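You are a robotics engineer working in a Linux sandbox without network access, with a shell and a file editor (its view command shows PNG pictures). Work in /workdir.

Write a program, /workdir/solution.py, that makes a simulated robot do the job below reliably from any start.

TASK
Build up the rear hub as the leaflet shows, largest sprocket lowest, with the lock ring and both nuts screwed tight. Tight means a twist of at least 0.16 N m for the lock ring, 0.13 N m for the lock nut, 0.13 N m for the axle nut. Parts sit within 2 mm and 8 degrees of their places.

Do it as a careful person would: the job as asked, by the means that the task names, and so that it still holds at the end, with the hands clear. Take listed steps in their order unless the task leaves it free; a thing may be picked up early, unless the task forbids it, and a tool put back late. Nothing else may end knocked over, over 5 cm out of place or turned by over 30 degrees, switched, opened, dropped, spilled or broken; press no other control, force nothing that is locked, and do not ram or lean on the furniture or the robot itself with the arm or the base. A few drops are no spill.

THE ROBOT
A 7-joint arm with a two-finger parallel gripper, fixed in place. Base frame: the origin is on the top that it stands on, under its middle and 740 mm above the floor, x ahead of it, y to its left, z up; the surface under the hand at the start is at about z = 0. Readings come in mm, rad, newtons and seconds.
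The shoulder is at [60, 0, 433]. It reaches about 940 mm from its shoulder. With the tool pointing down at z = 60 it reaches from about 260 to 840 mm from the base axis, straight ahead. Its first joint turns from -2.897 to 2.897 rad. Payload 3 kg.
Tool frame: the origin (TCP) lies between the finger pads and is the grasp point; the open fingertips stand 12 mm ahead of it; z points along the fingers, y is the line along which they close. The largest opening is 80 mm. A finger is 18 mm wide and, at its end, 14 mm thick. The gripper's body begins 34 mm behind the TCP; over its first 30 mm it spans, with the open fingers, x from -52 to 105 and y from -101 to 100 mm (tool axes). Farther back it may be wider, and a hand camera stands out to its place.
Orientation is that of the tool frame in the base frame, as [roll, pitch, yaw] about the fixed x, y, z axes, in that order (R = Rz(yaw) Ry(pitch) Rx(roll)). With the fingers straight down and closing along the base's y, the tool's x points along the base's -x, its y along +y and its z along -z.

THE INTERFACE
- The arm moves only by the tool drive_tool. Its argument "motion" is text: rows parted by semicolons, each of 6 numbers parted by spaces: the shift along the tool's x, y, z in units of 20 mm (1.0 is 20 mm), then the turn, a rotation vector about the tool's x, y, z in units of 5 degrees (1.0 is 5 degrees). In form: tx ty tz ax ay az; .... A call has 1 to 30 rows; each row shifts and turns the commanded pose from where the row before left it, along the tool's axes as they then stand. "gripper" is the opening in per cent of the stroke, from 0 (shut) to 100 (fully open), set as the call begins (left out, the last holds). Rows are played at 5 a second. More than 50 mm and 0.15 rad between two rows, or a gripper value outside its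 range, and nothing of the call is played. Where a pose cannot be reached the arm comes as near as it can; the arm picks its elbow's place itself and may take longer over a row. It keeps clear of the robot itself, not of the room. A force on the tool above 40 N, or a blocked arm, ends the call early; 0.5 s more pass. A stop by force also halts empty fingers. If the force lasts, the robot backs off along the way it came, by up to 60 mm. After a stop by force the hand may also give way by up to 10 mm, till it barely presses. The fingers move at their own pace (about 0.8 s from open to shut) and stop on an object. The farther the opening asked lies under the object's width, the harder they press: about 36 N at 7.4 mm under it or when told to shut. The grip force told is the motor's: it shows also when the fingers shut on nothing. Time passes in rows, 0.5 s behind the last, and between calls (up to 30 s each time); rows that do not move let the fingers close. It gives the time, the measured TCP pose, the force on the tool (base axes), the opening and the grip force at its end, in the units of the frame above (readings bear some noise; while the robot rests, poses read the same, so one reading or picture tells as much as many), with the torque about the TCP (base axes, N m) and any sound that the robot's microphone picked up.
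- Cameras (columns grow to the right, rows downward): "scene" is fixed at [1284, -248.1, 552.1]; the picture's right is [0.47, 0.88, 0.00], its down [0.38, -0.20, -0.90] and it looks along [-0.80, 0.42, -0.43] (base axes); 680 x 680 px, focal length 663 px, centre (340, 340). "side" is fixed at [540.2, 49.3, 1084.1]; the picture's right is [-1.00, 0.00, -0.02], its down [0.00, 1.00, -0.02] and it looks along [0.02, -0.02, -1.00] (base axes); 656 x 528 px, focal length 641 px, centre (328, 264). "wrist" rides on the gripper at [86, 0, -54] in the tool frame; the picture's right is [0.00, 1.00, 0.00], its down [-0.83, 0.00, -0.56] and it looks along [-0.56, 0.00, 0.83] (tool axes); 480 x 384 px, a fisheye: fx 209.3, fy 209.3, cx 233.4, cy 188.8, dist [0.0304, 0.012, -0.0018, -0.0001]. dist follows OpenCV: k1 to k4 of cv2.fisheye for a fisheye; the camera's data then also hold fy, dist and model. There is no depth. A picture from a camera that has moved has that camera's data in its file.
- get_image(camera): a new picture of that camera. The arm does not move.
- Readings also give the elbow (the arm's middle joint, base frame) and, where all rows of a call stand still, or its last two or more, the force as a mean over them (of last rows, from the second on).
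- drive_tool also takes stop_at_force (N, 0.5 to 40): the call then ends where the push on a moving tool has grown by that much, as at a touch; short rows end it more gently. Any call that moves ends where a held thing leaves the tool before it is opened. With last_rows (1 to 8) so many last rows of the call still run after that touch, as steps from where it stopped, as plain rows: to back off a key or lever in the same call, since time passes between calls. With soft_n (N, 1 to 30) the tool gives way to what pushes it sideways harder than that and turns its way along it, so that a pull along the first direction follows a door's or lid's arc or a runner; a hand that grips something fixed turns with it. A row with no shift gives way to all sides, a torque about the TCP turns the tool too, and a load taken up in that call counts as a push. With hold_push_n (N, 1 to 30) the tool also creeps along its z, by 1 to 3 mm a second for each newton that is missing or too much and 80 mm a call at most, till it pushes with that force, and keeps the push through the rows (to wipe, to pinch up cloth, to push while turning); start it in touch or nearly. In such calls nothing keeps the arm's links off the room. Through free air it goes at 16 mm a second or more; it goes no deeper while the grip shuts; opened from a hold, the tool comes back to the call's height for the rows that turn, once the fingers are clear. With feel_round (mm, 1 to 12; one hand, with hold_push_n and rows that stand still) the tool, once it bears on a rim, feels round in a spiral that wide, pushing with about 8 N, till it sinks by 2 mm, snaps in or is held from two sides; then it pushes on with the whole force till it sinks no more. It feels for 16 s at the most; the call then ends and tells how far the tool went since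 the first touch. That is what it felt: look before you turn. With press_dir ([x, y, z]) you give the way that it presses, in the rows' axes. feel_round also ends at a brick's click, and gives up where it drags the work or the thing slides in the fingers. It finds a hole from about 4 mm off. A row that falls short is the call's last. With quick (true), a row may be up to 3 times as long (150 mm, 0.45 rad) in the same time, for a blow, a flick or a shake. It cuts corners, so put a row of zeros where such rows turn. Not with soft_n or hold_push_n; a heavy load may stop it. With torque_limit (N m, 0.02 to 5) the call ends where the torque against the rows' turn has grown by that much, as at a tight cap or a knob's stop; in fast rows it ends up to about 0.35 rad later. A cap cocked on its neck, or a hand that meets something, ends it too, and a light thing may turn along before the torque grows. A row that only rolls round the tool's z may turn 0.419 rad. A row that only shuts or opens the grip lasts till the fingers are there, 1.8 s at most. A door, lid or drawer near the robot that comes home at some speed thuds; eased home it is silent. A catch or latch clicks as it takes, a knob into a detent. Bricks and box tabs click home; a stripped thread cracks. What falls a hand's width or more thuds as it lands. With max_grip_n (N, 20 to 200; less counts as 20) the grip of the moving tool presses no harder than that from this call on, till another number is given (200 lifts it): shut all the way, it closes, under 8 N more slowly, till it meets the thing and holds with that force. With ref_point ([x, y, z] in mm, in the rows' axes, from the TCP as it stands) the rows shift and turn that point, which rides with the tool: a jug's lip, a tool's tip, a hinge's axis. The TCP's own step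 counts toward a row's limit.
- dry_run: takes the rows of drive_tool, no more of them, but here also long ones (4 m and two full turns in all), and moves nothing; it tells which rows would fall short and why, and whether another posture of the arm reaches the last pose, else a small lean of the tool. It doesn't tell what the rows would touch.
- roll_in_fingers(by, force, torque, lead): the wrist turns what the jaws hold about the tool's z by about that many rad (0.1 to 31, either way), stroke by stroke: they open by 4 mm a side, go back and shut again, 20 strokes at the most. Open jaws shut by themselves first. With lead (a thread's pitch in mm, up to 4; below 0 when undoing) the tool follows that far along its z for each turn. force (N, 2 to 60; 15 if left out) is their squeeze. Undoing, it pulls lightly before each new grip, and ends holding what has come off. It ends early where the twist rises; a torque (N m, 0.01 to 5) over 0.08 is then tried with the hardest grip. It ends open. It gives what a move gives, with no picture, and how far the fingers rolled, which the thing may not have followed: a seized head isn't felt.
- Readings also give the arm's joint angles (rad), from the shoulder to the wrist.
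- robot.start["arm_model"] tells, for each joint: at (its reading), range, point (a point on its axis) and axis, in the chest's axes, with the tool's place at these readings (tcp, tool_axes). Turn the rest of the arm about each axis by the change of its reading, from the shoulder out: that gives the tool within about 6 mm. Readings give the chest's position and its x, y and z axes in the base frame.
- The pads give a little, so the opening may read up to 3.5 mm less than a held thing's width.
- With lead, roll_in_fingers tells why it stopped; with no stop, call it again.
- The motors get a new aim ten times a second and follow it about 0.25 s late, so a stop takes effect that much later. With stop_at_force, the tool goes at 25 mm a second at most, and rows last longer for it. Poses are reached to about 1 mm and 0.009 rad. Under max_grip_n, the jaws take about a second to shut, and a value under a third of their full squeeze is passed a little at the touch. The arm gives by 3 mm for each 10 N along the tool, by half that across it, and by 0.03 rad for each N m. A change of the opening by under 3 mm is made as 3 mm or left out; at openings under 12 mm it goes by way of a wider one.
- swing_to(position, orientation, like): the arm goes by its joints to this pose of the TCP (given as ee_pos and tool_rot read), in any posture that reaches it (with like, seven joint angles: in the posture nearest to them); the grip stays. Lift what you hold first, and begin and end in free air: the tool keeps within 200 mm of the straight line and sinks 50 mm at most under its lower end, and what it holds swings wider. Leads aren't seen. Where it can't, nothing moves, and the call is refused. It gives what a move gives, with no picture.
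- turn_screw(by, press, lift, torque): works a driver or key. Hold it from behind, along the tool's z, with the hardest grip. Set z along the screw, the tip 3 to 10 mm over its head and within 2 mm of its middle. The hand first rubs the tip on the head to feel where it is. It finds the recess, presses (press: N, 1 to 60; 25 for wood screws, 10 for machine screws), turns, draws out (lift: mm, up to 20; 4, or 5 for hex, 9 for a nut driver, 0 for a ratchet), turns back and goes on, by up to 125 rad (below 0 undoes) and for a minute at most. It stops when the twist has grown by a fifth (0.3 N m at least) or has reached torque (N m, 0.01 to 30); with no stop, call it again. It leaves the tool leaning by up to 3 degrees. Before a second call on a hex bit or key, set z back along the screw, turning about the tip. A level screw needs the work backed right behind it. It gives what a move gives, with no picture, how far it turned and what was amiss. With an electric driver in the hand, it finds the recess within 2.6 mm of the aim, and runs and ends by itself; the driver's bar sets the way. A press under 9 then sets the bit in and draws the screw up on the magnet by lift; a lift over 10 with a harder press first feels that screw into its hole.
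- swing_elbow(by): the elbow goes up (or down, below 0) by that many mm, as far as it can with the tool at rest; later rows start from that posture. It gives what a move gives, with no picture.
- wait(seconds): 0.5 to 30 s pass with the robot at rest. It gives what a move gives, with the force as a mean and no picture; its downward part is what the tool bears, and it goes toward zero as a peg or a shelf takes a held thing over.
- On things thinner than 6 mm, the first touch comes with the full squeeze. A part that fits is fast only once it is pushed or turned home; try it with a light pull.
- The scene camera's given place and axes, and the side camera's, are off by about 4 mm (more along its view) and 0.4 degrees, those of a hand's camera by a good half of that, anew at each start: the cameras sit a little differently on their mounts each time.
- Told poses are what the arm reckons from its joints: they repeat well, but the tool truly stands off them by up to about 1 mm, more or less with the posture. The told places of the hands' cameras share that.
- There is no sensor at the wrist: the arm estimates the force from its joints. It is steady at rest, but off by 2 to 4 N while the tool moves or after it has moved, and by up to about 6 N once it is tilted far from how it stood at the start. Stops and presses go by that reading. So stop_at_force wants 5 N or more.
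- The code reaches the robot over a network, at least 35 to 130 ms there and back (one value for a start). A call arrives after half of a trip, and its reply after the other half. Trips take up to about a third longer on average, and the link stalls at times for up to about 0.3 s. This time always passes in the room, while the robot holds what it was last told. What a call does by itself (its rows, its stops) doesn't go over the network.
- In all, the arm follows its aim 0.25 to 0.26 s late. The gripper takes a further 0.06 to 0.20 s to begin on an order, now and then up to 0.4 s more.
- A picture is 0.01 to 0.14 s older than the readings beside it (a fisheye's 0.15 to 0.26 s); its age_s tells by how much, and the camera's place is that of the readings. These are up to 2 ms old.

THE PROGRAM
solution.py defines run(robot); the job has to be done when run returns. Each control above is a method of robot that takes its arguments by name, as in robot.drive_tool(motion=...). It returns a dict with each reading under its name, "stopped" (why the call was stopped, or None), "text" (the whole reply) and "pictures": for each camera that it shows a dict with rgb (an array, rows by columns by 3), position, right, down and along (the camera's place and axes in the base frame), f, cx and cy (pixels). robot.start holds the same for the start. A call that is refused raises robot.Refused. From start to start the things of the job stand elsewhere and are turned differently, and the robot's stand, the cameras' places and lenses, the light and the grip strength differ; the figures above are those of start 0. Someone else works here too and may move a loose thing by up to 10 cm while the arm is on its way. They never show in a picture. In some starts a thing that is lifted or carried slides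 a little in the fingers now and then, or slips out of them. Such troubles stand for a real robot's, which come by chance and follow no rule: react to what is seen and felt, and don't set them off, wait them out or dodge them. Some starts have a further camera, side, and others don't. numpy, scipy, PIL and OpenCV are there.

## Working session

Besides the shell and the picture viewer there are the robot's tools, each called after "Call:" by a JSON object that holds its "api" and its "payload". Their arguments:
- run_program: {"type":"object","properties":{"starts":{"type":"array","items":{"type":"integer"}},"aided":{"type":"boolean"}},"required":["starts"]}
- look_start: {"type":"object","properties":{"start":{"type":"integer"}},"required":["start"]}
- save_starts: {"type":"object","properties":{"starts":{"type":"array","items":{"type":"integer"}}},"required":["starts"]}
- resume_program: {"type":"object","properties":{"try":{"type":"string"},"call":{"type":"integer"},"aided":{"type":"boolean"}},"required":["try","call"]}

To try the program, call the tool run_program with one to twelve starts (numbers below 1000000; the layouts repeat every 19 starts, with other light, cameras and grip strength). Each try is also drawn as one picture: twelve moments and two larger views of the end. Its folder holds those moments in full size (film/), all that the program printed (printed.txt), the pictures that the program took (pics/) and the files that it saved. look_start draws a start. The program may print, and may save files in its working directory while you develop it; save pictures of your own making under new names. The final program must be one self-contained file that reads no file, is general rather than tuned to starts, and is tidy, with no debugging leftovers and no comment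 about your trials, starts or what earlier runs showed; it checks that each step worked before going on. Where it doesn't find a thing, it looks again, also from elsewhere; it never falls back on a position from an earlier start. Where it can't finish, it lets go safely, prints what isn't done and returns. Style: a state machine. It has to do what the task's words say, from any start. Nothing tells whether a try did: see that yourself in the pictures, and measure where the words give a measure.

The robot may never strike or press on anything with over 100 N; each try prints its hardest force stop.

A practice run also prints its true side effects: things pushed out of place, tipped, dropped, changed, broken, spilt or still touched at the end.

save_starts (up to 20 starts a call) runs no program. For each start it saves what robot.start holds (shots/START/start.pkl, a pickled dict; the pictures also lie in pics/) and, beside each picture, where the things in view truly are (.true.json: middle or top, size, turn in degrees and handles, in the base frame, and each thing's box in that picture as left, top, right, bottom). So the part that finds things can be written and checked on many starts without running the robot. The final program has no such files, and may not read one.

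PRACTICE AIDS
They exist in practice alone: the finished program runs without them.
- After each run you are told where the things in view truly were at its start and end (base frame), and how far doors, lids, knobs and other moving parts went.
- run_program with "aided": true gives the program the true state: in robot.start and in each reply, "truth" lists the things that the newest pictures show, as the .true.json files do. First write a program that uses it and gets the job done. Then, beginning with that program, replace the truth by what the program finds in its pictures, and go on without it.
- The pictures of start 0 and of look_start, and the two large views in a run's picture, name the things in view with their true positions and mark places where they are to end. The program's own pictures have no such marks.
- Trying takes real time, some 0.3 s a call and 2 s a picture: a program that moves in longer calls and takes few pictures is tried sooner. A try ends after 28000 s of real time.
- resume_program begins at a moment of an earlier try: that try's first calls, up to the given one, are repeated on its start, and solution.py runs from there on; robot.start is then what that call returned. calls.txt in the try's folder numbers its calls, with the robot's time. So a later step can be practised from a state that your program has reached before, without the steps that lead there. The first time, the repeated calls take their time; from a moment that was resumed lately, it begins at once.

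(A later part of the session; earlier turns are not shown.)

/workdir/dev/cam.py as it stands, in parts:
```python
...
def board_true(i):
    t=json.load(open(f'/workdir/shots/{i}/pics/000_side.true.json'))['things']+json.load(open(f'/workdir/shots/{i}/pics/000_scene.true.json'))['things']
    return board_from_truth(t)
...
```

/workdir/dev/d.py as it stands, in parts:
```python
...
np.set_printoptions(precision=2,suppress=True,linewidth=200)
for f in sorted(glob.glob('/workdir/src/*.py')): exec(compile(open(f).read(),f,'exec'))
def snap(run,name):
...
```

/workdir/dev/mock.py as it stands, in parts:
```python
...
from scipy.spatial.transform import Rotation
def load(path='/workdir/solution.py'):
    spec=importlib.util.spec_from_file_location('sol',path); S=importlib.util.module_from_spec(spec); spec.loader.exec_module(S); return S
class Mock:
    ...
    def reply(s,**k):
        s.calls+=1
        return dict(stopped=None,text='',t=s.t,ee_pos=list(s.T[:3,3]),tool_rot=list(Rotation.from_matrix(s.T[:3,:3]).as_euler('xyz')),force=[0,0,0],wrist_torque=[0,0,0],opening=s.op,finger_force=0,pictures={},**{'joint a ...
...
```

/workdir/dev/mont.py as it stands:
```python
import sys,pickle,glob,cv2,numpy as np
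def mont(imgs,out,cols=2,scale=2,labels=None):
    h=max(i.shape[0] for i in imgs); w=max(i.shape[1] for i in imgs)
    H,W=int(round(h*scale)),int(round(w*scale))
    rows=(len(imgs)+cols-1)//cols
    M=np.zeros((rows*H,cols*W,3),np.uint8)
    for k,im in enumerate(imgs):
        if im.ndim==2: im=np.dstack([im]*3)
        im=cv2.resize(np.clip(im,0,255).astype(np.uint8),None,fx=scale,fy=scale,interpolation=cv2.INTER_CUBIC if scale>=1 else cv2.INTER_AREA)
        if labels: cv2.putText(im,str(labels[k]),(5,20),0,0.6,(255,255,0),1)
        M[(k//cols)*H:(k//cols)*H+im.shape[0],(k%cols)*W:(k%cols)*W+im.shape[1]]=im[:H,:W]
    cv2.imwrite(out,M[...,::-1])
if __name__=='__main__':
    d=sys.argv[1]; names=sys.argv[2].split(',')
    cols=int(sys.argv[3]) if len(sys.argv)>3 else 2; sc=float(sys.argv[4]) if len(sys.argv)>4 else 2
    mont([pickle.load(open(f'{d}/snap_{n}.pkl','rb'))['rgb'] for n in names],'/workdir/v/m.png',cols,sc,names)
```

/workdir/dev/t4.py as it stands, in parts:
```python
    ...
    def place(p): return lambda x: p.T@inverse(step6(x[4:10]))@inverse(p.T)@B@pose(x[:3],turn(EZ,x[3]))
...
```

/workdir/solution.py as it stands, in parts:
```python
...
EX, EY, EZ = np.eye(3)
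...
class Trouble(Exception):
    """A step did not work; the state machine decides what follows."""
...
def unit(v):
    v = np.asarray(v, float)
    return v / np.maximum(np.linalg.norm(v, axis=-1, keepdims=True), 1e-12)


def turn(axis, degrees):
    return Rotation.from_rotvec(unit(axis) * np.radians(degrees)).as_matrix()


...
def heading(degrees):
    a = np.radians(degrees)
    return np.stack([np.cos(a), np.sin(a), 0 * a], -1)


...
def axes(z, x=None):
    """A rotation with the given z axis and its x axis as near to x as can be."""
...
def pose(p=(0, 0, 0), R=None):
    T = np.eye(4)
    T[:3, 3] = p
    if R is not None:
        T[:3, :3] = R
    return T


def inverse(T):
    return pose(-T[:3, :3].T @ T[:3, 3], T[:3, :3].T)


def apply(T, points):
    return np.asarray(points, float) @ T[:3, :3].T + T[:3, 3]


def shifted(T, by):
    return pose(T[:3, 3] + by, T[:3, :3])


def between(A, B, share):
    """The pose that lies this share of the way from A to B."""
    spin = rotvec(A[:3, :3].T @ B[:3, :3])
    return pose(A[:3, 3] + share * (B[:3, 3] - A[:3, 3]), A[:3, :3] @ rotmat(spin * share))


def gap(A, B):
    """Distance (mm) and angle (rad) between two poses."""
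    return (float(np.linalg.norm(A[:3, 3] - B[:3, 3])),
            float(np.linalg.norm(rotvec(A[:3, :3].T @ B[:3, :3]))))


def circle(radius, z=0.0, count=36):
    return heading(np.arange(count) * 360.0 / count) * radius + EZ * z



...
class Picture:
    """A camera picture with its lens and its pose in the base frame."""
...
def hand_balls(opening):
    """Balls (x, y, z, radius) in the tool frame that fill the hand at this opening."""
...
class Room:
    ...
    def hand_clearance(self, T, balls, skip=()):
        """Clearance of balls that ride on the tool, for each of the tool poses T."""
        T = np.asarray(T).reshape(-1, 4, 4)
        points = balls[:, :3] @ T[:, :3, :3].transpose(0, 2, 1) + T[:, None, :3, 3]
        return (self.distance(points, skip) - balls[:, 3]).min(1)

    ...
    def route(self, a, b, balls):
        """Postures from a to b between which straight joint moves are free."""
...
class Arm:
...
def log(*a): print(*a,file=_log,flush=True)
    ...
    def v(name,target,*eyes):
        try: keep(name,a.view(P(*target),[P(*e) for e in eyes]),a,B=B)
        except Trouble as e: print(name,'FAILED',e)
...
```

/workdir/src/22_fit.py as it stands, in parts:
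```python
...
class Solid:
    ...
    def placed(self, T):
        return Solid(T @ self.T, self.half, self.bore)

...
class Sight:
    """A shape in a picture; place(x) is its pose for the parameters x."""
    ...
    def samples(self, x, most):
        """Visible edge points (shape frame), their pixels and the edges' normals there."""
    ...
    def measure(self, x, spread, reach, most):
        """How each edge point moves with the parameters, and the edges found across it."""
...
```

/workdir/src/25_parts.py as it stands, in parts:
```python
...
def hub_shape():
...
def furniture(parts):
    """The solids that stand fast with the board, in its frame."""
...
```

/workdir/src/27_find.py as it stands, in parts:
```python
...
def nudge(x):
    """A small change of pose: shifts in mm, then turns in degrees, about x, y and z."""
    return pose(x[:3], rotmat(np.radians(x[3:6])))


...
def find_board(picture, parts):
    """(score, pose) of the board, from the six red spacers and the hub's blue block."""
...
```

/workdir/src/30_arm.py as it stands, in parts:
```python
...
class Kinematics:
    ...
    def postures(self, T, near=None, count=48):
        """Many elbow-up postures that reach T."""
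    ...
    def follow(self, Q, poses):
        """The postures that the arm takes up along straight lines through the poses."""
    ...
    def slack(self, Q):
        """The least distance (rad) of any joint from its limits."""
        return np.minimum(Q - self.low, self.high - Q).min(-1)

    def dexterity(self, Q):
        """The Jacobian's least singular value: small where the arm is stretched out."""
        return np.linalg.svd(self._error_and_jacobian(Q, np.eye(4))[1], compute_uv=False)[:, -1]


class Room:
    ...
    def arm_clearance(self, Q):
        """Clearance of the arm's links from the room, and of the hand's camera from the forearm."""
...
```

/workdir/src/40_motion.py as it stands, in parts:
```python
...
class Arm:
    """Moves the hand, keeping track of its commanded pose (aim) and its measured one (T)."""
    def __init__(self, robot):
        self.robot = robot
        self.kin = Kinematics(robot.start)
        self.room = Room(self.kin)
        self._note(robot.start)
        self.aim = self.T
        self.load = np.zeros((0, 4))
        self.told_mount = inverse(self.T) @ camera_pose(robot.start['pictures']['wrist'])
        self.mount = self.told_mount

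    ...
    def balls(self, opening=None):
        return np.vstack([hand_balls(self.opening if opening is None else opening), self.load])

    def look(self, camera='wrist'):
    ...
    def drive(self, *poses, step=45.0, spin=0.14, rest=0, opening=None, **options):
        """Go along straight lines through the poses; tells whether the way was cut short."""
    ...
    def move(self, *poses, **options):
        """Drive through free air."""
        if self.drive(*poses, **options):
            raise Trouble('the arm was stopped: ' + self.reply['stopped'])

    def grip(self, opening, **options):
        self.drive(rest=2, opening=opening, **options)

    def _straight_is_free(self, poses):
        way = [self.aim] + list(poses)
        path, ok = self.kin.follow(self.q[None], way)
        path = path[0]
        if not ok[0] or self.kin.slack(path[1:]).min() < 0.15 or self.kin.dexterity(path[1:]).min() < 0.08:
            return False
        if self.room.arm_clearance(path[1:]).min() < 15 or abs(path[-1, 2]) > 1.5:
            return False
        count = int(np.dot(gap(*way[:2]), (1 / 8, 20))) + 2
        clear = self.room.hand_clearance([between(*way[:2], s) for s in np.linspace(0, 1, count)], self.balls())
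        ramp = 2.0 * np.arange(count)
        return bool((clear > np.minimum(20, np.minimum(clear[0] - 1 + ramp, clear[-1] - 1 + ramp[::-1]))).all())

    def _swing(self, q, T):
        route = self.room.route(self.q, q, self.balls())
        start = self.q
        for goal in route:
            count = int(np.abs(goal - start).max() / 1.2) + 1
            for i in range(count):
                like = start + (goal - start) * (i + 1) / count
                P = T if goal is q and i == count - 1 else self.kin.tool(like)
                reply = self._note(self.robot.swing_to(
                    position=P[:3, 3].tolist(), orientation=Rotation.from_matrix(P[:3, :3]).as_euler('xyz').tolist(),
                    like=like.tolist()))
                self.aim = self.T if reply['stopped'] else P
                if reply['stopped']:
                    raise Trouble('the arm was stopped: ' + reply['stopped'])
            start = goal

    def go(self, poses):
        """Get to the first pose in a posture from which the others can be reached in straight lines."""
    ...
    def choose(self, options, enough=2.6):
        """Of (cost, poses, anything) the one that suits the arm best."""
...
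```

```bash
cd /workdir; python - <<'E'
s=open('src/40_motion.py').read()
s=s.replace("route = self.room.route(self.q, q, self.balls())","route = self.room.route(self.q, q, self.balls(), self.level)")
s=s.replace("        self.load = np.zeros((0, 4))\n","        self.load, self.level = np.zeros((0, 4)), False\n")
s=s.replace("""        clear = self.room.hand_clearance([between(*way[:2], s) for s in np.linspace(0, 1, count)], self.balls())
""","""        leg = np.array([between(*way[:2], s) for s in np.linspace(0, 1, count)])
        if self.level and np.abs(leg[:, 2, 0]).max() > 0.2:
            return False
        clear = self.room.hand_clearance(leg, self.balls())
""")
s=s.replace("""    def grip(self""","""    def settle(self, T, within=0.12):
        \"\"\"Move to T and take out what the measured pose is off by.\"\"\"
        self.move(T @ inverse(self.T) @ self.aim if gap(T, self.T)[0] < 4 else T, rest=1)
        for _ in range(3):
            if np.dot(gap(self.T, T), (1, 50)) < 2 * within:
                break
            self.move(T @ inverse(self.T) @ self.aim, rest=1)

    def grip(self""")
open('src/40_motion.py','w').write(s)
E
cat > src/50_grips.py <<'E'


# ---------------------------------------------------------------- grips, as poses of the tool in a part's frame

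def face_grip(part, around, flip):
    """The pads pinch a plate's two faces near its rim."""
    out, depth = heading(around), min(18.0, part.radius - 30)
    return pose(out * (part.radius - depth + 12), np.column_stack([np.cross(out, flip * EZ), flip * EZ, -out]))


def rim_grip(around, lean, reach):
    """The pads close across a diameter; the hand leans from the axis towards `around`, camera uppermost,
    and the fingertips reach this far under the part's origin."""
    out, s, c = heading(around), np.sin(np.radians(lean)), np.cos(np.radians(lean))
    R = axes(-c * EZ - s * out, s * EZ - c * out)
    slant = max(abs(s), 1e-6)
    wide, long = min(18, reach / slant), min(17, reach / c)
    x = (wide + (reach - long * c) / slant) / 2 - 9
    z = 12 - (long + (reach - wide * slant) / c) / 2
    return pose(-R @ (x * np.sign(s), 0, z), R)


def bearing(v):
    return float(np.degrees(np.arctan2(v[1], v[0])))


def load_balls(part, held):
    """Balls in the tool frame that fill a held part."""
    size = max(part.below, part.above) + 3
    points = np.vstack([circle(r, 0, int(r) + 4) for r in np.arange(part.radius - 2, 4, -14)])
    return np.c_[apply(held, points), np.full(len(points), size)]
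E
cat > src/60_job.py <<'E'


# ---------------------------------------------------------------- the job

DOWN = turn(EY, 180)


class Job:
    """A state machine: each state is a method that returns the next state."""

    def __init__(self, robot):
        self.arm = Arm(robot)
        self.room = self.arm.room
        self.parts, self.hub_shape = kit(), hub_shape()
        self.board = self.hub = None
        self.stack = []
        self.part = self.held = None

    def run(self):
        state = self.survey
        while state is not None:
            state = state()

    # ------------------------------------------------------------ what is where

    def furnish(self):
        things = self.room.things
        things['board'] = [solid.placed(self.board) for solid in furniture(self.parts)]
        things['hub'] = [solid.placed(self.hub) for solid in self.hub_shape.solids]
        for part in self.parts:
            if part in self.stack:
                part.pose = self.hub @ pose((0, 0, part.seat), turn(EZ, part.phase))
            things[part.name] = [] if part.pose is None else [solid.placed(part.pose) for solid in part.solids]

    def blockers(self, picture, *skip):
        solids = self.room.solids(('table', 'column') + skip)
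        if self.held is not None and self.part.name not in skip:
            solids += [solid.placed(picture.tool @ self.held) for solid in self.part.solids]
        return solids

    def hub_sights(self, pictures, first=0):
        """Sights of the hub; its four parameters begin at `first`."""
        hub = self.hub
        return [Sight(picture, self.hub_shape, lambda x: hub @ pose(x[first:first + 3], turn(EZ, x[first + 3])),
                      self.blockers(picture, 'hub', 'board')) for picture in pictures]

    def measure_hub(self, pictures):
        for spread in ((1.2, 1.2, 0.7, 1), (6, 6, 1, 5)):
            fit = Fit(self.hub_sights(pictures), spread)
            note('hub', fit)
            if fit.score > 0.33:
                self.hub = fit.sights[0].place(fit.x)
                self.furnish()
                return
        raise Trouble('the hub is not where it was')

    def measure_part(self, pictures, spread):
        part, start = self.part, self.part.pose
        fit = Fit([Sight(picture, part.shape, lambda x: start @ nudge(x), self.blockers(picture, part.name))
                   for picture in pictures], spread)
        note(part.name, fit)
        if fit.score < 0.25:
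            raise Trouble('the %s is not where it was' % part.name)
        part.pose = start @ nudge(fit.x)
        self.furnish()

    # ------------------------------------------------------------ states: getting to know the bench

    def set_board(self, board):
        self.board = self.hub = board
        for part in self.parts:
            part.pose = None if part.home is None else board @ part.home
        self.furnish()

    def survey(self):
        arm = self.arm
        found = [find_board(Picture(data), self.parts) for data in arm.robot.start['pictures'].values()]
        score, board = max(found, key=lambda result: result[0])
        self.set_board(board)
        over = [[pose(board[:3, 3] + 310 * EZ, turn(EZ, yaw) @ DOWN)] for yaw in range(0, 360, 30)]
        arm.go(arm.choose([(0.2 * gap(poses[0], arm.T)[1], poses) for poses in over])[1])
        picture = arm.look()
        score, board = find_board(picture, self.parts)
        self.set_board(board)
        fit = Fit(self.board_sights(picture, lambda x: board @ pose(x[:3], turn(EZ, x[3]))), (7, 7, 1, 2), search=5000)
        note('board', fit)
        self.set_board(fit.sights[0].place(fit.x))
        return self.calibrate

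    def board_sights(self, picture, place):
        sights = [Sight(picture, self.hub_shape, place)]
        for part in self.parts:
            if part.kind == 'spacer':
                sights.append(Sight(picture, part.shape, lambda x, part=part: place(x) @ part.home, self.room.things['hub']))
        return sights

    def calibrate(self):
        """Find how the wrist camera truly sits, from pictures of the hub as the hand rolls above it."""
        arm, board = self.arm, self.board
        sweeps = [[pose(board[:3, 3] + (TIP + 28) * EZ, turn(EZ, yaw + way * i) @ DOWN) for i in range(4)]
                  for yaw in range(0, 360, 20) for way in (-80, 80)]
        poses = arm.choose([(0.1 * gap(poses[0], arm.T)[1], poses) for poses in sweeps])[1]
        arm.go(poses)
        pictures = [arm.look()]
        for T in poses[1:]:
            arm.move(T, spin=0.41, rest=1)
            pictures.append(arm.look())

        def seen_from(C):
            return lambda x: C @ inverse(nudge(x[4:])) @ inverse(C) @ board @ pose(x[:3], turn(EZ, x[3]))

        sights = [sight for picture in pictures for sight in self.board_sights(picture, seen_from(picture.T))]
        fit = Fit(sights, (2.5, 2.5, 0.5, 0.7, 1.5, 1.5, 1.5, 0.25, 0.25, 0.25), search=8000)
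        note('calibration', fit)
        arm.mount = arm.mount @ nudge(fit.x[4:])
        self.set_board(board @ pose(fit.x[:3], turn(EZ, fit.x[3])))
        return self.next_part

    def next_part(self):
        if len(self.stack) == 14:
            return None
        self.part = self.parts[len(self.stack)]
        return {'plate': self.pinch_plate, 'cog': self.take_cog, 'spacer': self.take_spacer}[self.part.kind]

    # ------------------------------------------------------------ states: picking up

    def close_on(self, T, lift):
        """Go down round the part, shut the fingers and lift it."""
        arm, part = self.arm, self.part
        arm.move(T, step=20, rest=1)
        arm.settle(T, 0.25)
        arm.grip(0)
        self.held = inverse(arm.T) @ part.pose
        note('gripped', arm.opening, arm.reply['finger_force'], self.held[:3, 3])
        part.pose = None
        self.furnish()
        arm.load = load_balls(part, self.held)
        arm.move(shifted(arm.aim, 8 * EZ), shifted(arm.aim, 24 * EZ), shifted(arm.aim, lift * EZ), step=30)

    def pinch_plate(self):
        arm, part = self.arm, self.part
        options = []
        for flip in (1, -1):
            grip = face_grip(part, bearing(part.pose[2, :2]), flip)
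            T, across = part.pose @ grip, part.pose[:3, 2]
            poses = [shifted(T, 32 * EZ + side * 65 * across) for side in (-1, 1)] + [shifted(T, 32 * EZ), T, shifted(T, 110 * EZ)]
            options.append((0.0, poses, grip))
        _, poses, grip = arm.choose(options, 3)
        arm.go(poses)
        pictures = [arm.look()]
        arm.move(poses[1], rest=1, opening=18)
        pictures.append(arm.look())
        self.measure_part(pictures, (1.5, 1.5, 1, 1, 0.3, 2))
        T = part.pose @ grip
        arm.move(shifted(T, 32 * EZ))
        self.close_on(T, 110)
        flip = np.sign(self.held[1, 2])
        self.held = pose(self.held[:3, 3] * (1, 0, 1), axes(flip * EY, self.held[:3, 0]))
        arm.level = True
        return self.thread_plate

    def rim_reach(self):
        """How far the fingertips may stand under the part while it is let onto the splines."""
        floor = max(other.seat + other.above for other in self.stack if other.kind != 'spacer')
        return float(np.clip(157 - floor, 4.2, 9))

    def take_across(self, grips, width):
        """Grip the part across its diameter with the best of the (cost, grip)s."""
        arm, part = self.arm, self.part
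        opening = min(80, width + 14)
        rise = 12 + (part.radius if abs(part.pose[2, 2]) < 0.5 else 10)
        options = []
        for cost, grip in grips:
            T = part.pose @ grip
            clear = self.room.hand_clearance([T, shifted(T, rise / 2 * EZ)], hand_balls(opening), (part.name,)).min()
            if clear > 1.5:
                options.append((cost + 0.1 * max(0, 6 - clear), [shifted(T, rise * EZ), T, shifted(T, 90 * EZ)], grip))
        _, poses, grip = arm.choose(options)
        if arm.opening < opening - 3:
            arm.grip(opening)
        arm.go(poses)
        arm.grip(opening)
        self.measure_part([arm.look()], (1.5, 1.5, 0.7, 1, 1, 2))
        self.close_on(part.pose @ grip, 90)

    def take_cog(self):
        part = self.part
        up, pitch = bearing(part.pose[2, :2]), 360.0 / part.teeth
        arounds = [a for a in np.arange(part.teeth) * pitch + 90 + pitch / 2 if abs((a - up + 180) % 360 - 180) < 25]
        self.take_across([(abs(lean - 65) / 60 + abs((a - up + 180) % 360 - 180) / 60, rim_grip(a, lean, self.rim_reach()))
                          for a in arounds for lean in range(50, 76, 5)], 2 * part.radius)
        return self.thread_ring

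    def take_spacer(self):
        self.take_across([(abs(lean - 50) / 60 + abs(off) / 200, rim_grip(side + off, lean, self.rim_reach()))
                          for side in (90, 270) for off in range(-45, 46, 15) for lean in (45, 50, 55)], 41)
        return self.thread_ring

    # ------------------------------------------------------------ states: onto the freehub

    def tool_for(self, height, phase, x=0.0, y=0.0):
        """The tool pose that puts the held part on the hub's axis at this height."""
        return self.hub @ pose((x, y, height), turn(EZ, phase)) @ inverse(self.held)

    def lowest(self, phase, opening):
        """The least height to which the open hand can bring the part."""
        heights = np.arange(RIM + 2, max(self.part.seat, 140), -0.5)
        clear = self.room.hand_clearance([self.tool_for(h, phase) for h in heights], hand_balls(opening))
        free = np.cumprod(clear > 0.6).astype(bool)
        return heights[free][-1] if free[0] else None

    def plan_threading(self, opening, before, after):
        """Choose from which side the hand brings the part; before and after are its offsets (tool frame)."""
        part, options = self.part, []
        for phase in np.arange(0, 360, SPLINE if part.teeth else 20):
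            low = self.lowest(phase, opening)
            if low is not None:
                above, deep = self.tool_for(TIP + 12, phase), self.tool_for(low, phase)
                poses = [above @ pose(before), above, deep, deep @ pose(after), shifted(deep @ pose(after), 70 * EZ)]
                options.append((0.1 * max(0, low - 155) + 0.1 * gap(above, self.arm.T)[1], poses, phase))
        _, poses, part.phase = self.arm.choose(options)
        self.arm.go(poses)

    def thread_plate(self):
        arm, part = self.arm, self.part
        after = (0, 0, -26)
        self.plan_threading(6, (-47, 0, -37), after)
        pictures = [arm.look()]
        arm.move(self.tool_for(TIP + 12, part.phase), rest=1)
        pictures.append(arm.look())
        self.measure_hub(pictures)
        arm.move(self.tool_for(TIP + 12, part.phase), self.tool_for(RIM + 4, part.phase), step=25, rest=1)
        pictures.append(arm.look())
        self.measure_hub(pictures)
        low = self.lowest(part.phase, 6)
        probes = [(0, 0, 0)] + [(*heading(a)[:2] * r, 0) for r in (0.6, 1.2) for a in range(0, 360, 60)]
        for x, y, spin in probes:
            arm.settle(self.tool_for(RIM + 2.5, part.phase + spin, x, y))
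            stopped = arm.drive(shifted(arm.aim, (low - RIM - 2.5) * EZ), step=1.5, stop_at_force=5)
            note('probe', x, y, spin, stopped, low, apply(inverse(self.hub), (arm.T @ self.held)[:3, 3]), arm.reply['force'])
            if not stopped:
                break
            arm.move(shifted(arm.aim, (RIM + 2.5 + self.hub[2, 3] - (arm.aim @ self.held)[2, 3]) * EZ))
        else:
            raise Trouble('the %s does not go on' % part.name)
        arm.grip(6)
        arm.move(arm.aim @ pose(after), step=8)
        arm.move(shifted(arm.aim, 70 * EZ), rest=1)
        return self.check_seat

    def measure_held(self, pictures):
        """Where the held part and the hub are, from the same pictures."""
        part, held = self.part, self.held
        sights = [Sight(picture, part.shape, lambda x, T=picture.tool: T @ held @ nudge(x), self.blockers(picture, part.name))
                  for picture in pictures]
        fit = Fit(sights, (1.5, 1.5, 1, 3, 3, 3 if part.teeth else 0.1), search=4000)
        note('held', fit)
        if fit.score < 0.25:
            raise Trouble('the %s is not in the hand' % part.name)
        self.held = held @ nudge(fit.x)

    def thread_ring(self):
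        arm, part = self.arm, self.part
        opening = min(80, 2 * part.radius + 8)
        back = self.held[:3, :3] @ unit(inverse(self.held)[:3, :3] @ -EZ * (1, 1, 0))
        after = 35 * self.held[:3, 2] + 45 * back
        self.plan_threading(opening, 55 * back, 0 * after)
        pictures = [arm.look()]
        arm.move(self.tool_for(TIP + 12, part.phase), rest=1)
        pictures.append(arm.look())
        self.measure_held(pictures)
        self.measure_hub(pictures)
        arm.move(self.tool_for(TIP + 12, part.phase), self.tool_for(RIM + 5, part.phase), step=25, rest=1)
        pictures.append(arm.look())
        self.measure_held(pictures[-1:])
        self.measure_hub(pictures)
        low = self.lowest(part.phase, opening) or RIM
        arm.settle(self.tool_for(RIM + 3, part.phase))
        stopped = arm.drive(shifted(arm.aim, (low - RIM - 3) * EZ), step=1.5, stop_at_force=5)
        note('probe', stopped, low, apply(inverse(self.hub), (arm.T @ self.held)[:3, 3]), arm.reply['force'])
        self.measure_held([arm.look()])
        arm.grip(opening)
        arm.move(shifted(arm.aim, 25 * EZ), arm.aim @ pose(after), rest=1)
        return self.check_seat

    def check_seat(self):
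        arm, part = self.arm, self.part
        self.held, arm.load, arm.level = None, np.zeros((0, 4)), False
        picture = arm.look()
        self.stack.append(part)
        self.furnish()
        self.measure_hub([picture])
        self.measure_part([picture], (0.4, 0.4, 1, 1, 1, 2))
        return self.next_part


def note(*things):
    pass


def run(robot):
    Job(robot).run()
E
cat > dev/log.py <<'E'


# ================================================================ dev layer
import time,pickle,os,traceback
np.set_printoptions(precision=2, suppress=True, linewidth=220)
_log=open('log.txt','w') if os.getcwd()!='/workdir' else None
_J={'n':0,'job':None,'fits':0}
def _fmt(t):
    if isinstance(t,Fit): return 'x%s err%s score %.2f sup %.0f'%(t.x,t.error,t.score,t.support)
    if isinstance(t,(float,np.floating)): return '%.2f'%t
    return str(t)
def note(*things):
    j=_J['job']; extra=''
    for t in things:
        if isinstance(t,Fit) and t.sights:
            _J['fits']+=1; extra=' #%d'%_J['fits']
            pickle.dump([(getattr(s.picture,'n',None),s.samples(t.x,1200)[1:3]) for s in t.sights],open('fit_%04d.pkl'%_J['fits'],'wb'))
    print('%6.1f c%d'%(j.arm.reply['t'],_J.get('calls',0)),*[_fmt(t) for t in things],extra,file=_log,flush=True)
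_look=Arm.look
def _logged_look(self,camera='wrist'):
    p=_look(self,camera); _J['n']+=1; p.n=_J['n']; j=_J['job']
    d=dict(p.__dict__); d.update(truth=self.seen.get('truth'),q=self.q,hub=j.hub,board=j.board,held=j.held,part=j.part and j.part.name,stack=[(x.name,getattr(x,'phase',0)) for x in j.stack],poses={x.name:x.pose for x in j.parts})
    pickle.dump(d,open('snap_%d.pkl'%p.n,'wb'))
    msg=''
    if j.part is not None and j.hub is not None and self.seen.get('truth'):
        guess=(self.T@j.held) if j.held is not None else j.part.pose
        key='spacer' if j.part.kind=='spacer' else j.part.name.split()[-1]
        c=[t for t in self.seen['truth'] if t['name'].endswith(key) and abs(t['size'][0]-2*j.part.radius)<2]
        if c and guess is None: guess=j.hub@pose((0,0,j.part.seat))
        if c:
            t=min(c,key=lambda t:np.linalg.norm(t['centre']-guess[:3,3]))
            msg='TRUE-guess %s z %d yaw %.0f (guess %.1f) tilt %d'%(t['centre']-guess[:3,3],t['centre'][2],t['yaw'],bearing(guess[:3,0]),t['tilt'])
    note('  pic',p.n,camera,msg); return p
Arm.look=_logged_look
class _Counting:
    def __init__(s,r): s._r=r; s.start=r.start; s.Refused=r.Refused
    def __getattr__(s,n):
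        f=getattr(s._r,n)
        def g(**k):
            _J['calls']=_J.get('calls',0)+1; d=f(**k)
            if n!='get_image':
                snd=[l for l in d['text'].split('\n') if 'sound' in l or 'hear' in l or 'microphone' in l]
                if d['stopped'] or snd or n in ('roll_in_fingers',): note('   ',n,(d['stopped'] or '')[:150],snd,d['text'].split('\n')[0][:300] if n=='roll_in_fingers' else '')
            return d
        return g
def _wrap(name):
    f=getattr(Job,name)
    def g(self,*a,**k):
        note('==',name,self.part.name if self.part else '','real %.0f cpu %.0f'%(time.time()-_J['t0'],time.process_time()))
        pickle.dump(_state(self),open('state_%04d.pkl'%_J.get('calls',0),'wb'))
        return f(self,*a,**k)
    g.__name__=name; setattr(Job,name,g)
def _state(j):
    a=j.arm
    return dict(board=j.board,hub=j.hub,held=j.held,part=j.part and j.part.name,stack=[p.name for p in j.stack],parts={p.name:(p.pose,getattr(p,'phase',0)) for p in j.parts},mount=a.mount,told=a.told_mount,aim=a.aim,load=a.load,level=a.level)
for _n in STATES_TO_LOG: _wrap(_n)
def run(robot):
    _J['t0']=time.time(); j=Job(_Counting(robot)); _J['job']=j
    try: j.run()
    except Exception:
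        note(traceback.format_exc()); print(traceback.format_exc().split('\n')[-2])
        try: j.arm.look(); j.arm.look('scene')
        except Exception: pass
    print('stack',len(j.stack),'real %.0f'%(time.time()-_J['t0']))
E
cat > dev/build.sh <<'E'
#!/bin/bash
cd /workdir
python - "$@" <<'P'
import glob,re,sys
s=''.join(open(f).read() for f in sorted(glob.glob('src/*.py')))
states=sorted(set(re.findall(r'(?:return|:|else|state =) self\.(\w+)(?=[,}\s]|$)',s[s.index('class Job'):]))&set(re.findall(r'def (\w+)\(self\):',s[s.index('class Job'):])))
s+='\nSTATES_TO_LOG=%r\n'%states+open('dev/log.py').read()+''.join(open(f).read() for f in sys.argv[1:])
open('solution.py','w').write(s); print(states)
P
E
chmod +x dev/build.sh; cat > dev/mockfit.py <<'E'
import sys; sys.path.insert(0,'/workdir/dev')
from mock import *
import cam
S=load(); os.makedirs('/tmp/mock',exist_ok=True); os.chdir('/tmp/mock'); S._log=open('/tmp/mock/log.txt','w')
class F(S.Fit):
    def __init__(s,sights,spread,x=None,**k):
        s.sights=sights; s.x=np.zeros(len(spread)) if x is None else np.array(x); s.error=np.array(spread)*.01; s.score=.6; s.support=300; sights[0].measure(s.x,np.array(spread),3,100)
S.Fit=F
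for i in sys.argv[1:]:
    o,R=cam.board_true(int(i)); S.find_board=lambda p,parts:(8,S.pose(o,R))
    m=Mock(S,int(i)); t=time.time(); print('== start',i,end=' '); S.run(m); print('   calls',m.calls,'t %.0f'%m.t)
E
dev/build.sh; python dev/mockfit.py 0; grep -v 'pic\|score' /tmp/mock/log.txt | tail -30
```

```text
['calibrate', 'check_seat', 'next_part', 'pinch_plate', 'survey', 'take_cog', 'take_spacer', 'thread_plate', 'thread_ring']
== start 0 sol.Trouble: out of reach
stack 1 real 3
   calls 27 t 47
   0.0 c0 == survey  real 0 cpu 1 
   2.6 c2 == calibrate  real 0 cpu 1 
  10.0 c10 == next_part  real 1 cpu 2 
  10.0 c10 == pinch_plate spoke guard real 1 cpu 2 
  22.3 c20 gripped 0.00 0 [ 0.  0. 56.] 
  23.9 c21 == thread_plate spoke guard real 1 cpu 2 
  43.7 c34 probe 0 0 0 False 140.40 [  0.    0.  140.4] [0, 0, 0] 
  47.3 c37 == check_seat spoke guard real 3 cpu 4 
  47.3 c38 == next_part spoke guard real 3 cpu 4 
  47.3 c38 == pinch_plate 28 tooth sprocket real 3 cpu 4 
  47.3 c38 Traceback (most recent call last):
  File "/workdir/solution.py", line 1316, in run
    try: j.run()
         ~~~~~^^
  File "/workdir/solution.py", line 975, in run
    state = state()
  File "/workdir/solution.py", line 1308, in g
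    return f(self,*a,**k)
  File "/workdir/solution.py", line 1101, in pinch_plate
    _, poses, grip = arm.choose(options, 3)
                     ~~~~~~~~~~^^^^^^^^^^^^
  File "/workdir/solution.py", line 908, in choose
    raise Trouble('out of reach')
sol.Trouble: out of reach
 
```

```bash
cd /workdir; cat > dev/t11.py <<'E'
exec(open('/workdir/dev/d.py').read())
import cam
def job(i):
    class R: start=cam.start(i)
    j=Job(R); o,Rr=cam.board_true(i); j.set_board(pose(o,Rr)); return j
def why(j,poses):
    r=j.room; Q=r.kin.postures(poses[0],None,100)
    if not len(Q): return 'no IK'
    paths,ok=r.kin.follow(Q,poses); paths=paths[ok]
    if not len(paths): return 'no follow'
    flat=paths.reshape(-1,7); c=r.arm_clearance(flat).reshape(paths.shape[:2]).min(1); s=r.kin.slack(paths).min(1); n=r.kin.dexterity(flat).reshape(paths.shape[:2]).min(1)
    i=np.argmax(np.minimum(c/35,1)+np.minimum(s/.35,1)+np.minimum(n/.2,1)); return 'c%.0f s%.2f n%.2f'%(c[i],s[i],n[i])
if __name__=='__main__':
  for i in (0,17,4,6,10,12):
    j=job(i); print(i,j.arm.kin.shoulder)
    for part in j.parts:
        if part.kind!='plate': continue
        out=[]
        for flip in (1,-1):
          for off in (-15,0,15):
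            T=part.pose@face_grip(part,85+off,flip); out.append(why(j,[shifted(T,32*EZ),T,shifted(T,110*EZ)]))
        print('  ',part.name[:8],out); part.pose=None; j.furnish()
E
python dev/t11.py
```

```text
0 [ 59.9   0.1 432.9]
   spoke gu ['c78 s0.40 n0.45', 'c56 s0.23 n0.39', 'c79 s0.07 n0.29', 'c78 s0.38 n0.33', 'c48 s0.21 n0.32', 'c77 s0.07 n0.26']
   28 tooth ['c60 s0.22 n0.30', 'c72 s0.06 n0.11', 'c38 s0.11 n0.08', 'c74 s0.24 n0.33', 'c73 s0.06 n0.26', 'no follow']
   24 tooth ['c54 s0.35 n0.28', 'c48 s0.20 n0.27', 'c76 s0.07 n0.06', 'c54 s0.39 n0.36', 'c70 s0.19 n0.23', 'c68 s0.09 n0.12']
   21 tooth ['c80 s0.01 n0.20', 'c68 s0.17 n0.07', 'c34 s0.01 n0.06', 'c70 s0.10 n0.24', 'c85 s0.07 n0.09', 'no follow']
17 [ 60.2  -0.1 433.1]
   spoke gu ['c95 s0.44 n0.34', 'c67 s0.27 n0.39', 'c7 s0.08 n0.10', 'c70 s0.36 n0.33', 'c58 s0.21 n0.17', 'c68 s0.10 n0.25']
   28 tooth ['c97 s0.33 n0.26', 'c40 s0.17 n0.34', 'c46 s0.18 n0.04', 'c70 s0.35 n0.34', 'c68 s0.16 n0.27', 'no follow']
   24 tooth ['c54 s0.40 n0.40', 'c95 s0.37 n0.31', 'c68 s0.29 n0.08', 'c54 s0.48 n0.36', 'c68 s0.39 n0.38', 'c63 s0.25 n0.29']
   21 tooth ['c98 s0.36 n0.44', 'c34 s0.15 n0.20', 'c70 s0.30 n0.03', 'c67 s0.32 n0.27', 'c40 s0.17 n0.28', 'c70 s0.29 n0.02']
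4 [ 60.1   0.  433. ]
   spoke gu ['c41 s0.87 n0.33', 'c72 s0.77 n0.31', 'c73 s0.41 n0.20', 'c38 s0.53 n0.32', 'c89 s0.40 n0.31', 'c95 s0.46 n0.20']
   28 tooth ['c47 s0.88 n0.35', 'c69 s0.67 n0.29', 'c70 s0.37 n0.15', 'c38 s0.58 n0.32', 'c97 s0.51 n0.30', 'c97 s0.36 n0.15']
   24 tooth ['c42 s0.81 n0.24', 'c65 s0.87 n0.36', 'c68 s0.59 n0.30', 'c16 s0.58 n0.28', 'c56 s0.37 n0.37', 'c89 s0.40 n0.29']
   21 tooth ['c51 s0.81 n0.36', 'c69 s0.67 n0.28', 'c74 s0.46 n0.12', 'c44 s0.46 n0.36', 'c106 s0.36 n0.29', 'c91 s0.43 n0.12']
6 [ 60.1   0.1 433. ]
   spoke gu ['c45 s0.75 n0.31', 'c72 s0.93 n0.37', 'c76 s0.85 n0.30', 'c38 s0.53 n0.27', 'c90 s0.41 n0.37', 'c89 s0.38 n0.30']
   28 tooth ['c47 s0.73 n0.32', 'c75 s0.91 n0.36', 'c73 s0.51 n0.29', 'c44 s0.39 n0.31', 'c95 s0.68 n0.36', 'c94 s0.51 n0.28']
   24 tooth ['c37 s0.59 n0.20', 'c69 s0.92 n0.36', 'c74 s0.96 n0.36', 'c16 s0.55 n0.22', 'c52 s0.78 n0.37', 'c101 s0.46 n0.37']
   21 tooth ['c69 s0.80 n0.27', 'c73 s0.89 n0.36', 'c74 s0.75 n0.28', 'c36 s0.85 n0.26', 'c100 s0.65 n0.35', 'c94 s0.51 n0.28']
10 [ 60.2  -0.1 433.1]
   spoke gu ['c43 s0.84 n0.34', 'c81 s0.87 n0.33', 'c80 s0.64 n0.22', 'c39 s0.47 n0.33', 'c90 s0.40 n0.33', 'c96 s0.54 n0.22']
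   28 tooth ['c48 s0.88 n0.33', 'c75 s0.67 n0.30', 'c69 s0.39 n0.17', 'c46 s0.38 n0.37', 'c90 s0.42 n0.30', 'c101 s0.35 n0.17']
   24 tooth ['c51 s0.80 n0.28', 'c63 s0.88 n0.36', 'c68 s0.73 n0.30', 'c16 s0.59 n0.29', 'c56 s0.47 n0.38', 'c91 s0.43 n0.30']
   21 tooth ['c38 s0.72 n0.30', 'c78 s0.70 n0.28', 'c73 s0.48 n0.13', 'c43 s0.54 n0.36', 'c101 s0.66 n0.28', 'c92 s0.46 n0.13']
12 [ 60.   -0.2 433.1]
   spoke gu ['c58 s0.89 n0.29', 'c78 s0.95 n0.36', 'c68 s0.55 n0.27', 'c52 s0.78 n0.30', 'c105 s0.75 n0.35', 'c95 s0.52 n0.27']
   28 tooth ['c55 s0.88 n0.29', 'c72 s0.45 n0.34', 'c79 s0.54 n0.23', 'c45 s0.43 n0.35', 'c100 s0.63 n0.33', 'c98 s0.61 n0.23']
   24 tooth ['c50 s0.62 n0.34', 'c56 s0.98 n0.38', 'c73 s0.88 n0.33', 'c18 s0.58 n0.35', 'c56 s0.63 n0.38', 'c90 s0.43 n0.33']
   21 tooth ['c39 s0.82 n0.31', 'c67 s0.74 n0.31', 'c81 s0.35 n0.19', 'c43 s0.78 n0.32', 'c105 s0.74 n0.31', 'c110 s0.35 n0.19']
```

```bash
cd /workdir; ls; wc -l src/* dev/*; cat src/10_math.py src/20_camera.py
```

```text
dev
pics
runs
shots
solution.py
src
start0
v
    88 src/10_math.py
    88 src/20_camera.py
   217 src/22_fit.py
   106 src/25_parts.py
    49 src/27_find.py
   219 src/30_arm.py
   155 src/40_motion.py
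    31 src/50_grips.py
   302 src/60_job.py
    52 dev/base.py
     9 dev/build.sh
    36 dev/cam.py
    55 dev/d.py
    30 dev/e1.py
    36 dev/e2.py
    27 dev/e3.py
    31 dev/e4.py
    16 dev/e5.py
    18 dev/e6.py
    16 dev/kin.py
    64 dev/log.py
    36 dev/mock.py
    11 dev/mockfit.py
    16 dev/mont.py
    69 dev/mv.py
    28 dev/rec.py
    15 dev/t1.py
    10 dev/t10.py
    22 dev/t11.py
    27 dev/t2.py
    12 dev/t3.py
    14 dev/t4.py
    26 dev/t5.py
    21 dev/t6.py
    36 dev/t7.py
    28 dev/t8.py
    12 dev/t9.py
    22 dev/x.py
  2050 total
import functools
import itertools

import cv2
import numpy as np
from scipy import ndimage, optimize
from scipy.spatial.transform import Rotation

EX, EY, EZ = np.eye(3)
RNG = np.random.default_rng(1)


class Trouble(Exception):
    """A step did not work; the state machine decides what follows."""


# ---------------------------------------------------------------- geometry

def unit(v):
    v = np.asarray(v, float)
    return v / np.maximum(np.linalg.norm(v, axis=-1, keepdims=True), 1e-12)


def turn(axis, degrees):
    return Rotation.from_rotvec(unit(axis) * np.radians(degrees)).as_matrix()


def rotvec(R):
    return Rotation.from_matrix(R).as_rotvec()


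def rotmat(v):
    return Rotation.from_rotvec(v).as_matrix()


def heading(degrees):
    a = np.radians(degrees)
    return np.stack([np.cos(a), np.sin(a), 0 * a], -1)


def angle_between(a, b):
    return float(np.degrees(np.arccos(np.clip(unit(a) @ unit(b), -1, 1))))


def axes(z, x=None):
    """A rotation with the given z axis and its x axis as near to x as can be."""
    z = unit(z)
    if x is None:
        x = EX if abs(z[0]) < 0.9 else EY
    x = unit(x - z * (z @ x))
    return np.column_stack([x, np.cross(z, x), z])


def pose(p=(0, 0, 0), R=None):
    T = np.eye(4)
    T[:3, 3] = p
    if R is not None:
        T[:3, :3] = R
    return T


def inverse(T):
    return pose(-T[:3, :3].T @ T[:3, 3], T[:3, :3].T)


def apply(T, points):
    return np.asarray(points, float) @ T[:3, :3].T + T[:3, 3]


def shifted(T, by):
    return pose(T[:3, 3] + by, T[:3, :3])


def between(A, B, share):
    """The pose that lies this share of the way from A to B."""
    spin = rotvec(A[:3, :3].T @ B[:3, :3])
    return pose(A[:3, 3] + share * (B[:3, 3] - A[:3, 3]), A[:3, :3] @ rotmat(spin * share))


def gap(A, B):
    """Distance (mm) and angle (rad) between two poses."""
    return (float(np.linalg.norm(A[:3, 3] - B[:3, 3])),
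            float(np.linalg.norm(rotvec(A[:3, :3].T @ B[:3, :3]))))


def circle(radius, z=0.0, count=36):
    return heading(np.arange(count) * 360.0 / count) * radius + EZ * z



# ---------------------------------------------------------------- pictures

OPPONENTS = np.array([[0.33, 0.5, -0.25], [0.33, 0, 0.5], [0.33, -0.5, -0.25]], np.float32)


def camera_pose(data):
    u, _, vt = np.linalg.svd(np.column_stack([data['right'], data['down'], data['along']]))
    return pose(data['position'], u @ vt)


class Picture:
    """A camera picture with its lens and its pose in the base frame."""

    def __init__(self, data, T=None):
        self.rgb = np.asarray(data['rgb'], np.uint8)
        self.T = camera_pose(data) if T is None else T
        self.f = np.array([data['f'], data.get('fy') or data['f']], float)
        self.centre = np.array([data['cx'], data['cy']], float)
        self.dist = list(data['dist']) if data.get('model') == 'fisheye' else None
        self.tool = None

    @property
    def eye(self):
        return self.T[:3, 3]

    def _bend(self, angle):
        return angle * np.polyval(self.dist[::-1] + [1], angle ** 2)

    def project(self, points):
        X = (np.asarray(points, float) - self.eye) @ self.T[:3, :3]
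        if self.dist is None:
            return X[..., :2] / np.maximum(X[..., 2:], 1e-3) * self.f + self.centre
        r = np.linalg.norm(X[..., :2], axis=-1, keepdims=True) + 1e-9
        return X[..., :2] / r * self._bend(np.minimum(np.arctan2(r, X[..., 2:]), 1.6)) * self.f + self.centre

    def rays(self, pixels):
        xy = (np.asarray(pixels, float) - self.centre) / self.f
        r = np.linalg.norm(xy, axis=-1, keepdims=True) + 1e-9
        if self.dist is None:
            angle = np.arctan(r)
        else:
            table = np.linspace(0, 1.6, 400)
            angle = np.interp(r, self._bend(table), table)
        return np.concatenate([xy / r * np.sin(angle), np.cos(angle)], -1) @ self.T[:3, :3].T

    def at_height(self, pixels, z):
        rays = self.rays(pixels)
        return self.eye + rays * (z - self.eye[2]) / np.minimum(rays[..., 2:], -1e-3)

    def holds(self, pixels, border=4):
        """Whether the pixels lie within the picture and, for a fisheye, within its circle."""
        inside = ((pixels > border) & (pixels < np.array(self.rgb.shape[1::-1]) - border)).all(-1)
        if self.dist is None:
            return inside
        return inside & (np.linalg.norm((pixels - self.centre) / self.f, axis=-1) < 1.12)

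    def sample(self, image, pixels):
        maps = np.asarray(pixels, np.float32)
        return cv2.remap(image, maps[..., 0], maps[..., 1], cv2.INTER_CUBIC, borderMode=cv2.BORDER_REPLICATE)

    def gradients(self):
        """Colour gradients along the columns and rows, in units of the picture's grain."""
        image = cv2.GaussianBlur(self.rgb.astype(np.float32), (0, 0), 0.7) @ OPPONENTS
        both = [cv2.Scharr(image, -1, 1, 0), cv2.Scharr(image, -1, 0, 1)]
        lit = self.rgb.max(2) > 12
        grain = np.percentile(np.hypot(*both)[lit], 35, axis=0) if lit.any() else np.ones(3)
        return [g / np.maximum(grain, 0.35 * grain[0] + 1e-3).astype(np.float32) for g in both]

    def edges_across(self, pixels, normals, reach):
        """Offsets and strengths (0 to 1) of the clearest edges along each normal."""
        keep = 3 + reach // 3
        if not len(pixels):
            return np.zeros((0, keep)), np.zeros((0, keep))
        steps = np.arange(-reach - 0.5, reach + 0.6, 0.5)
        line = pixels[:, None] + normals[:, None] * steps[:, None]
        gx, gy = (self.sample(g, line) for g in self.gradients)
        nx, ny = normals[:, 0, None, None], normals[:, 1, None, None]
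        across, along = ((gx * nx + gy * ny) ** 2).sum(2), ((gy * nx - gx * ny) ** 2).sum(2)
        size = np.sqrt(across)
        before, middle, after = size[:, :-2], size[:, 1:-1], size[:, 2:]
        peak = (middle > before) & (middle >= after)
        offsets = steps[1:-1] + 0.25 * (before - after) / np.minimum(before - 2 * middle + after, -1e-6) * peak
        strength = (across / (across + 4 * along + 14))[:, 1:-1] * peak
        best = np.argsort(-strength, 1)[:, :keep]
        return np.take_along_axis(offsets, best, 1), np.take_along_axis(strength, best, 1)
```

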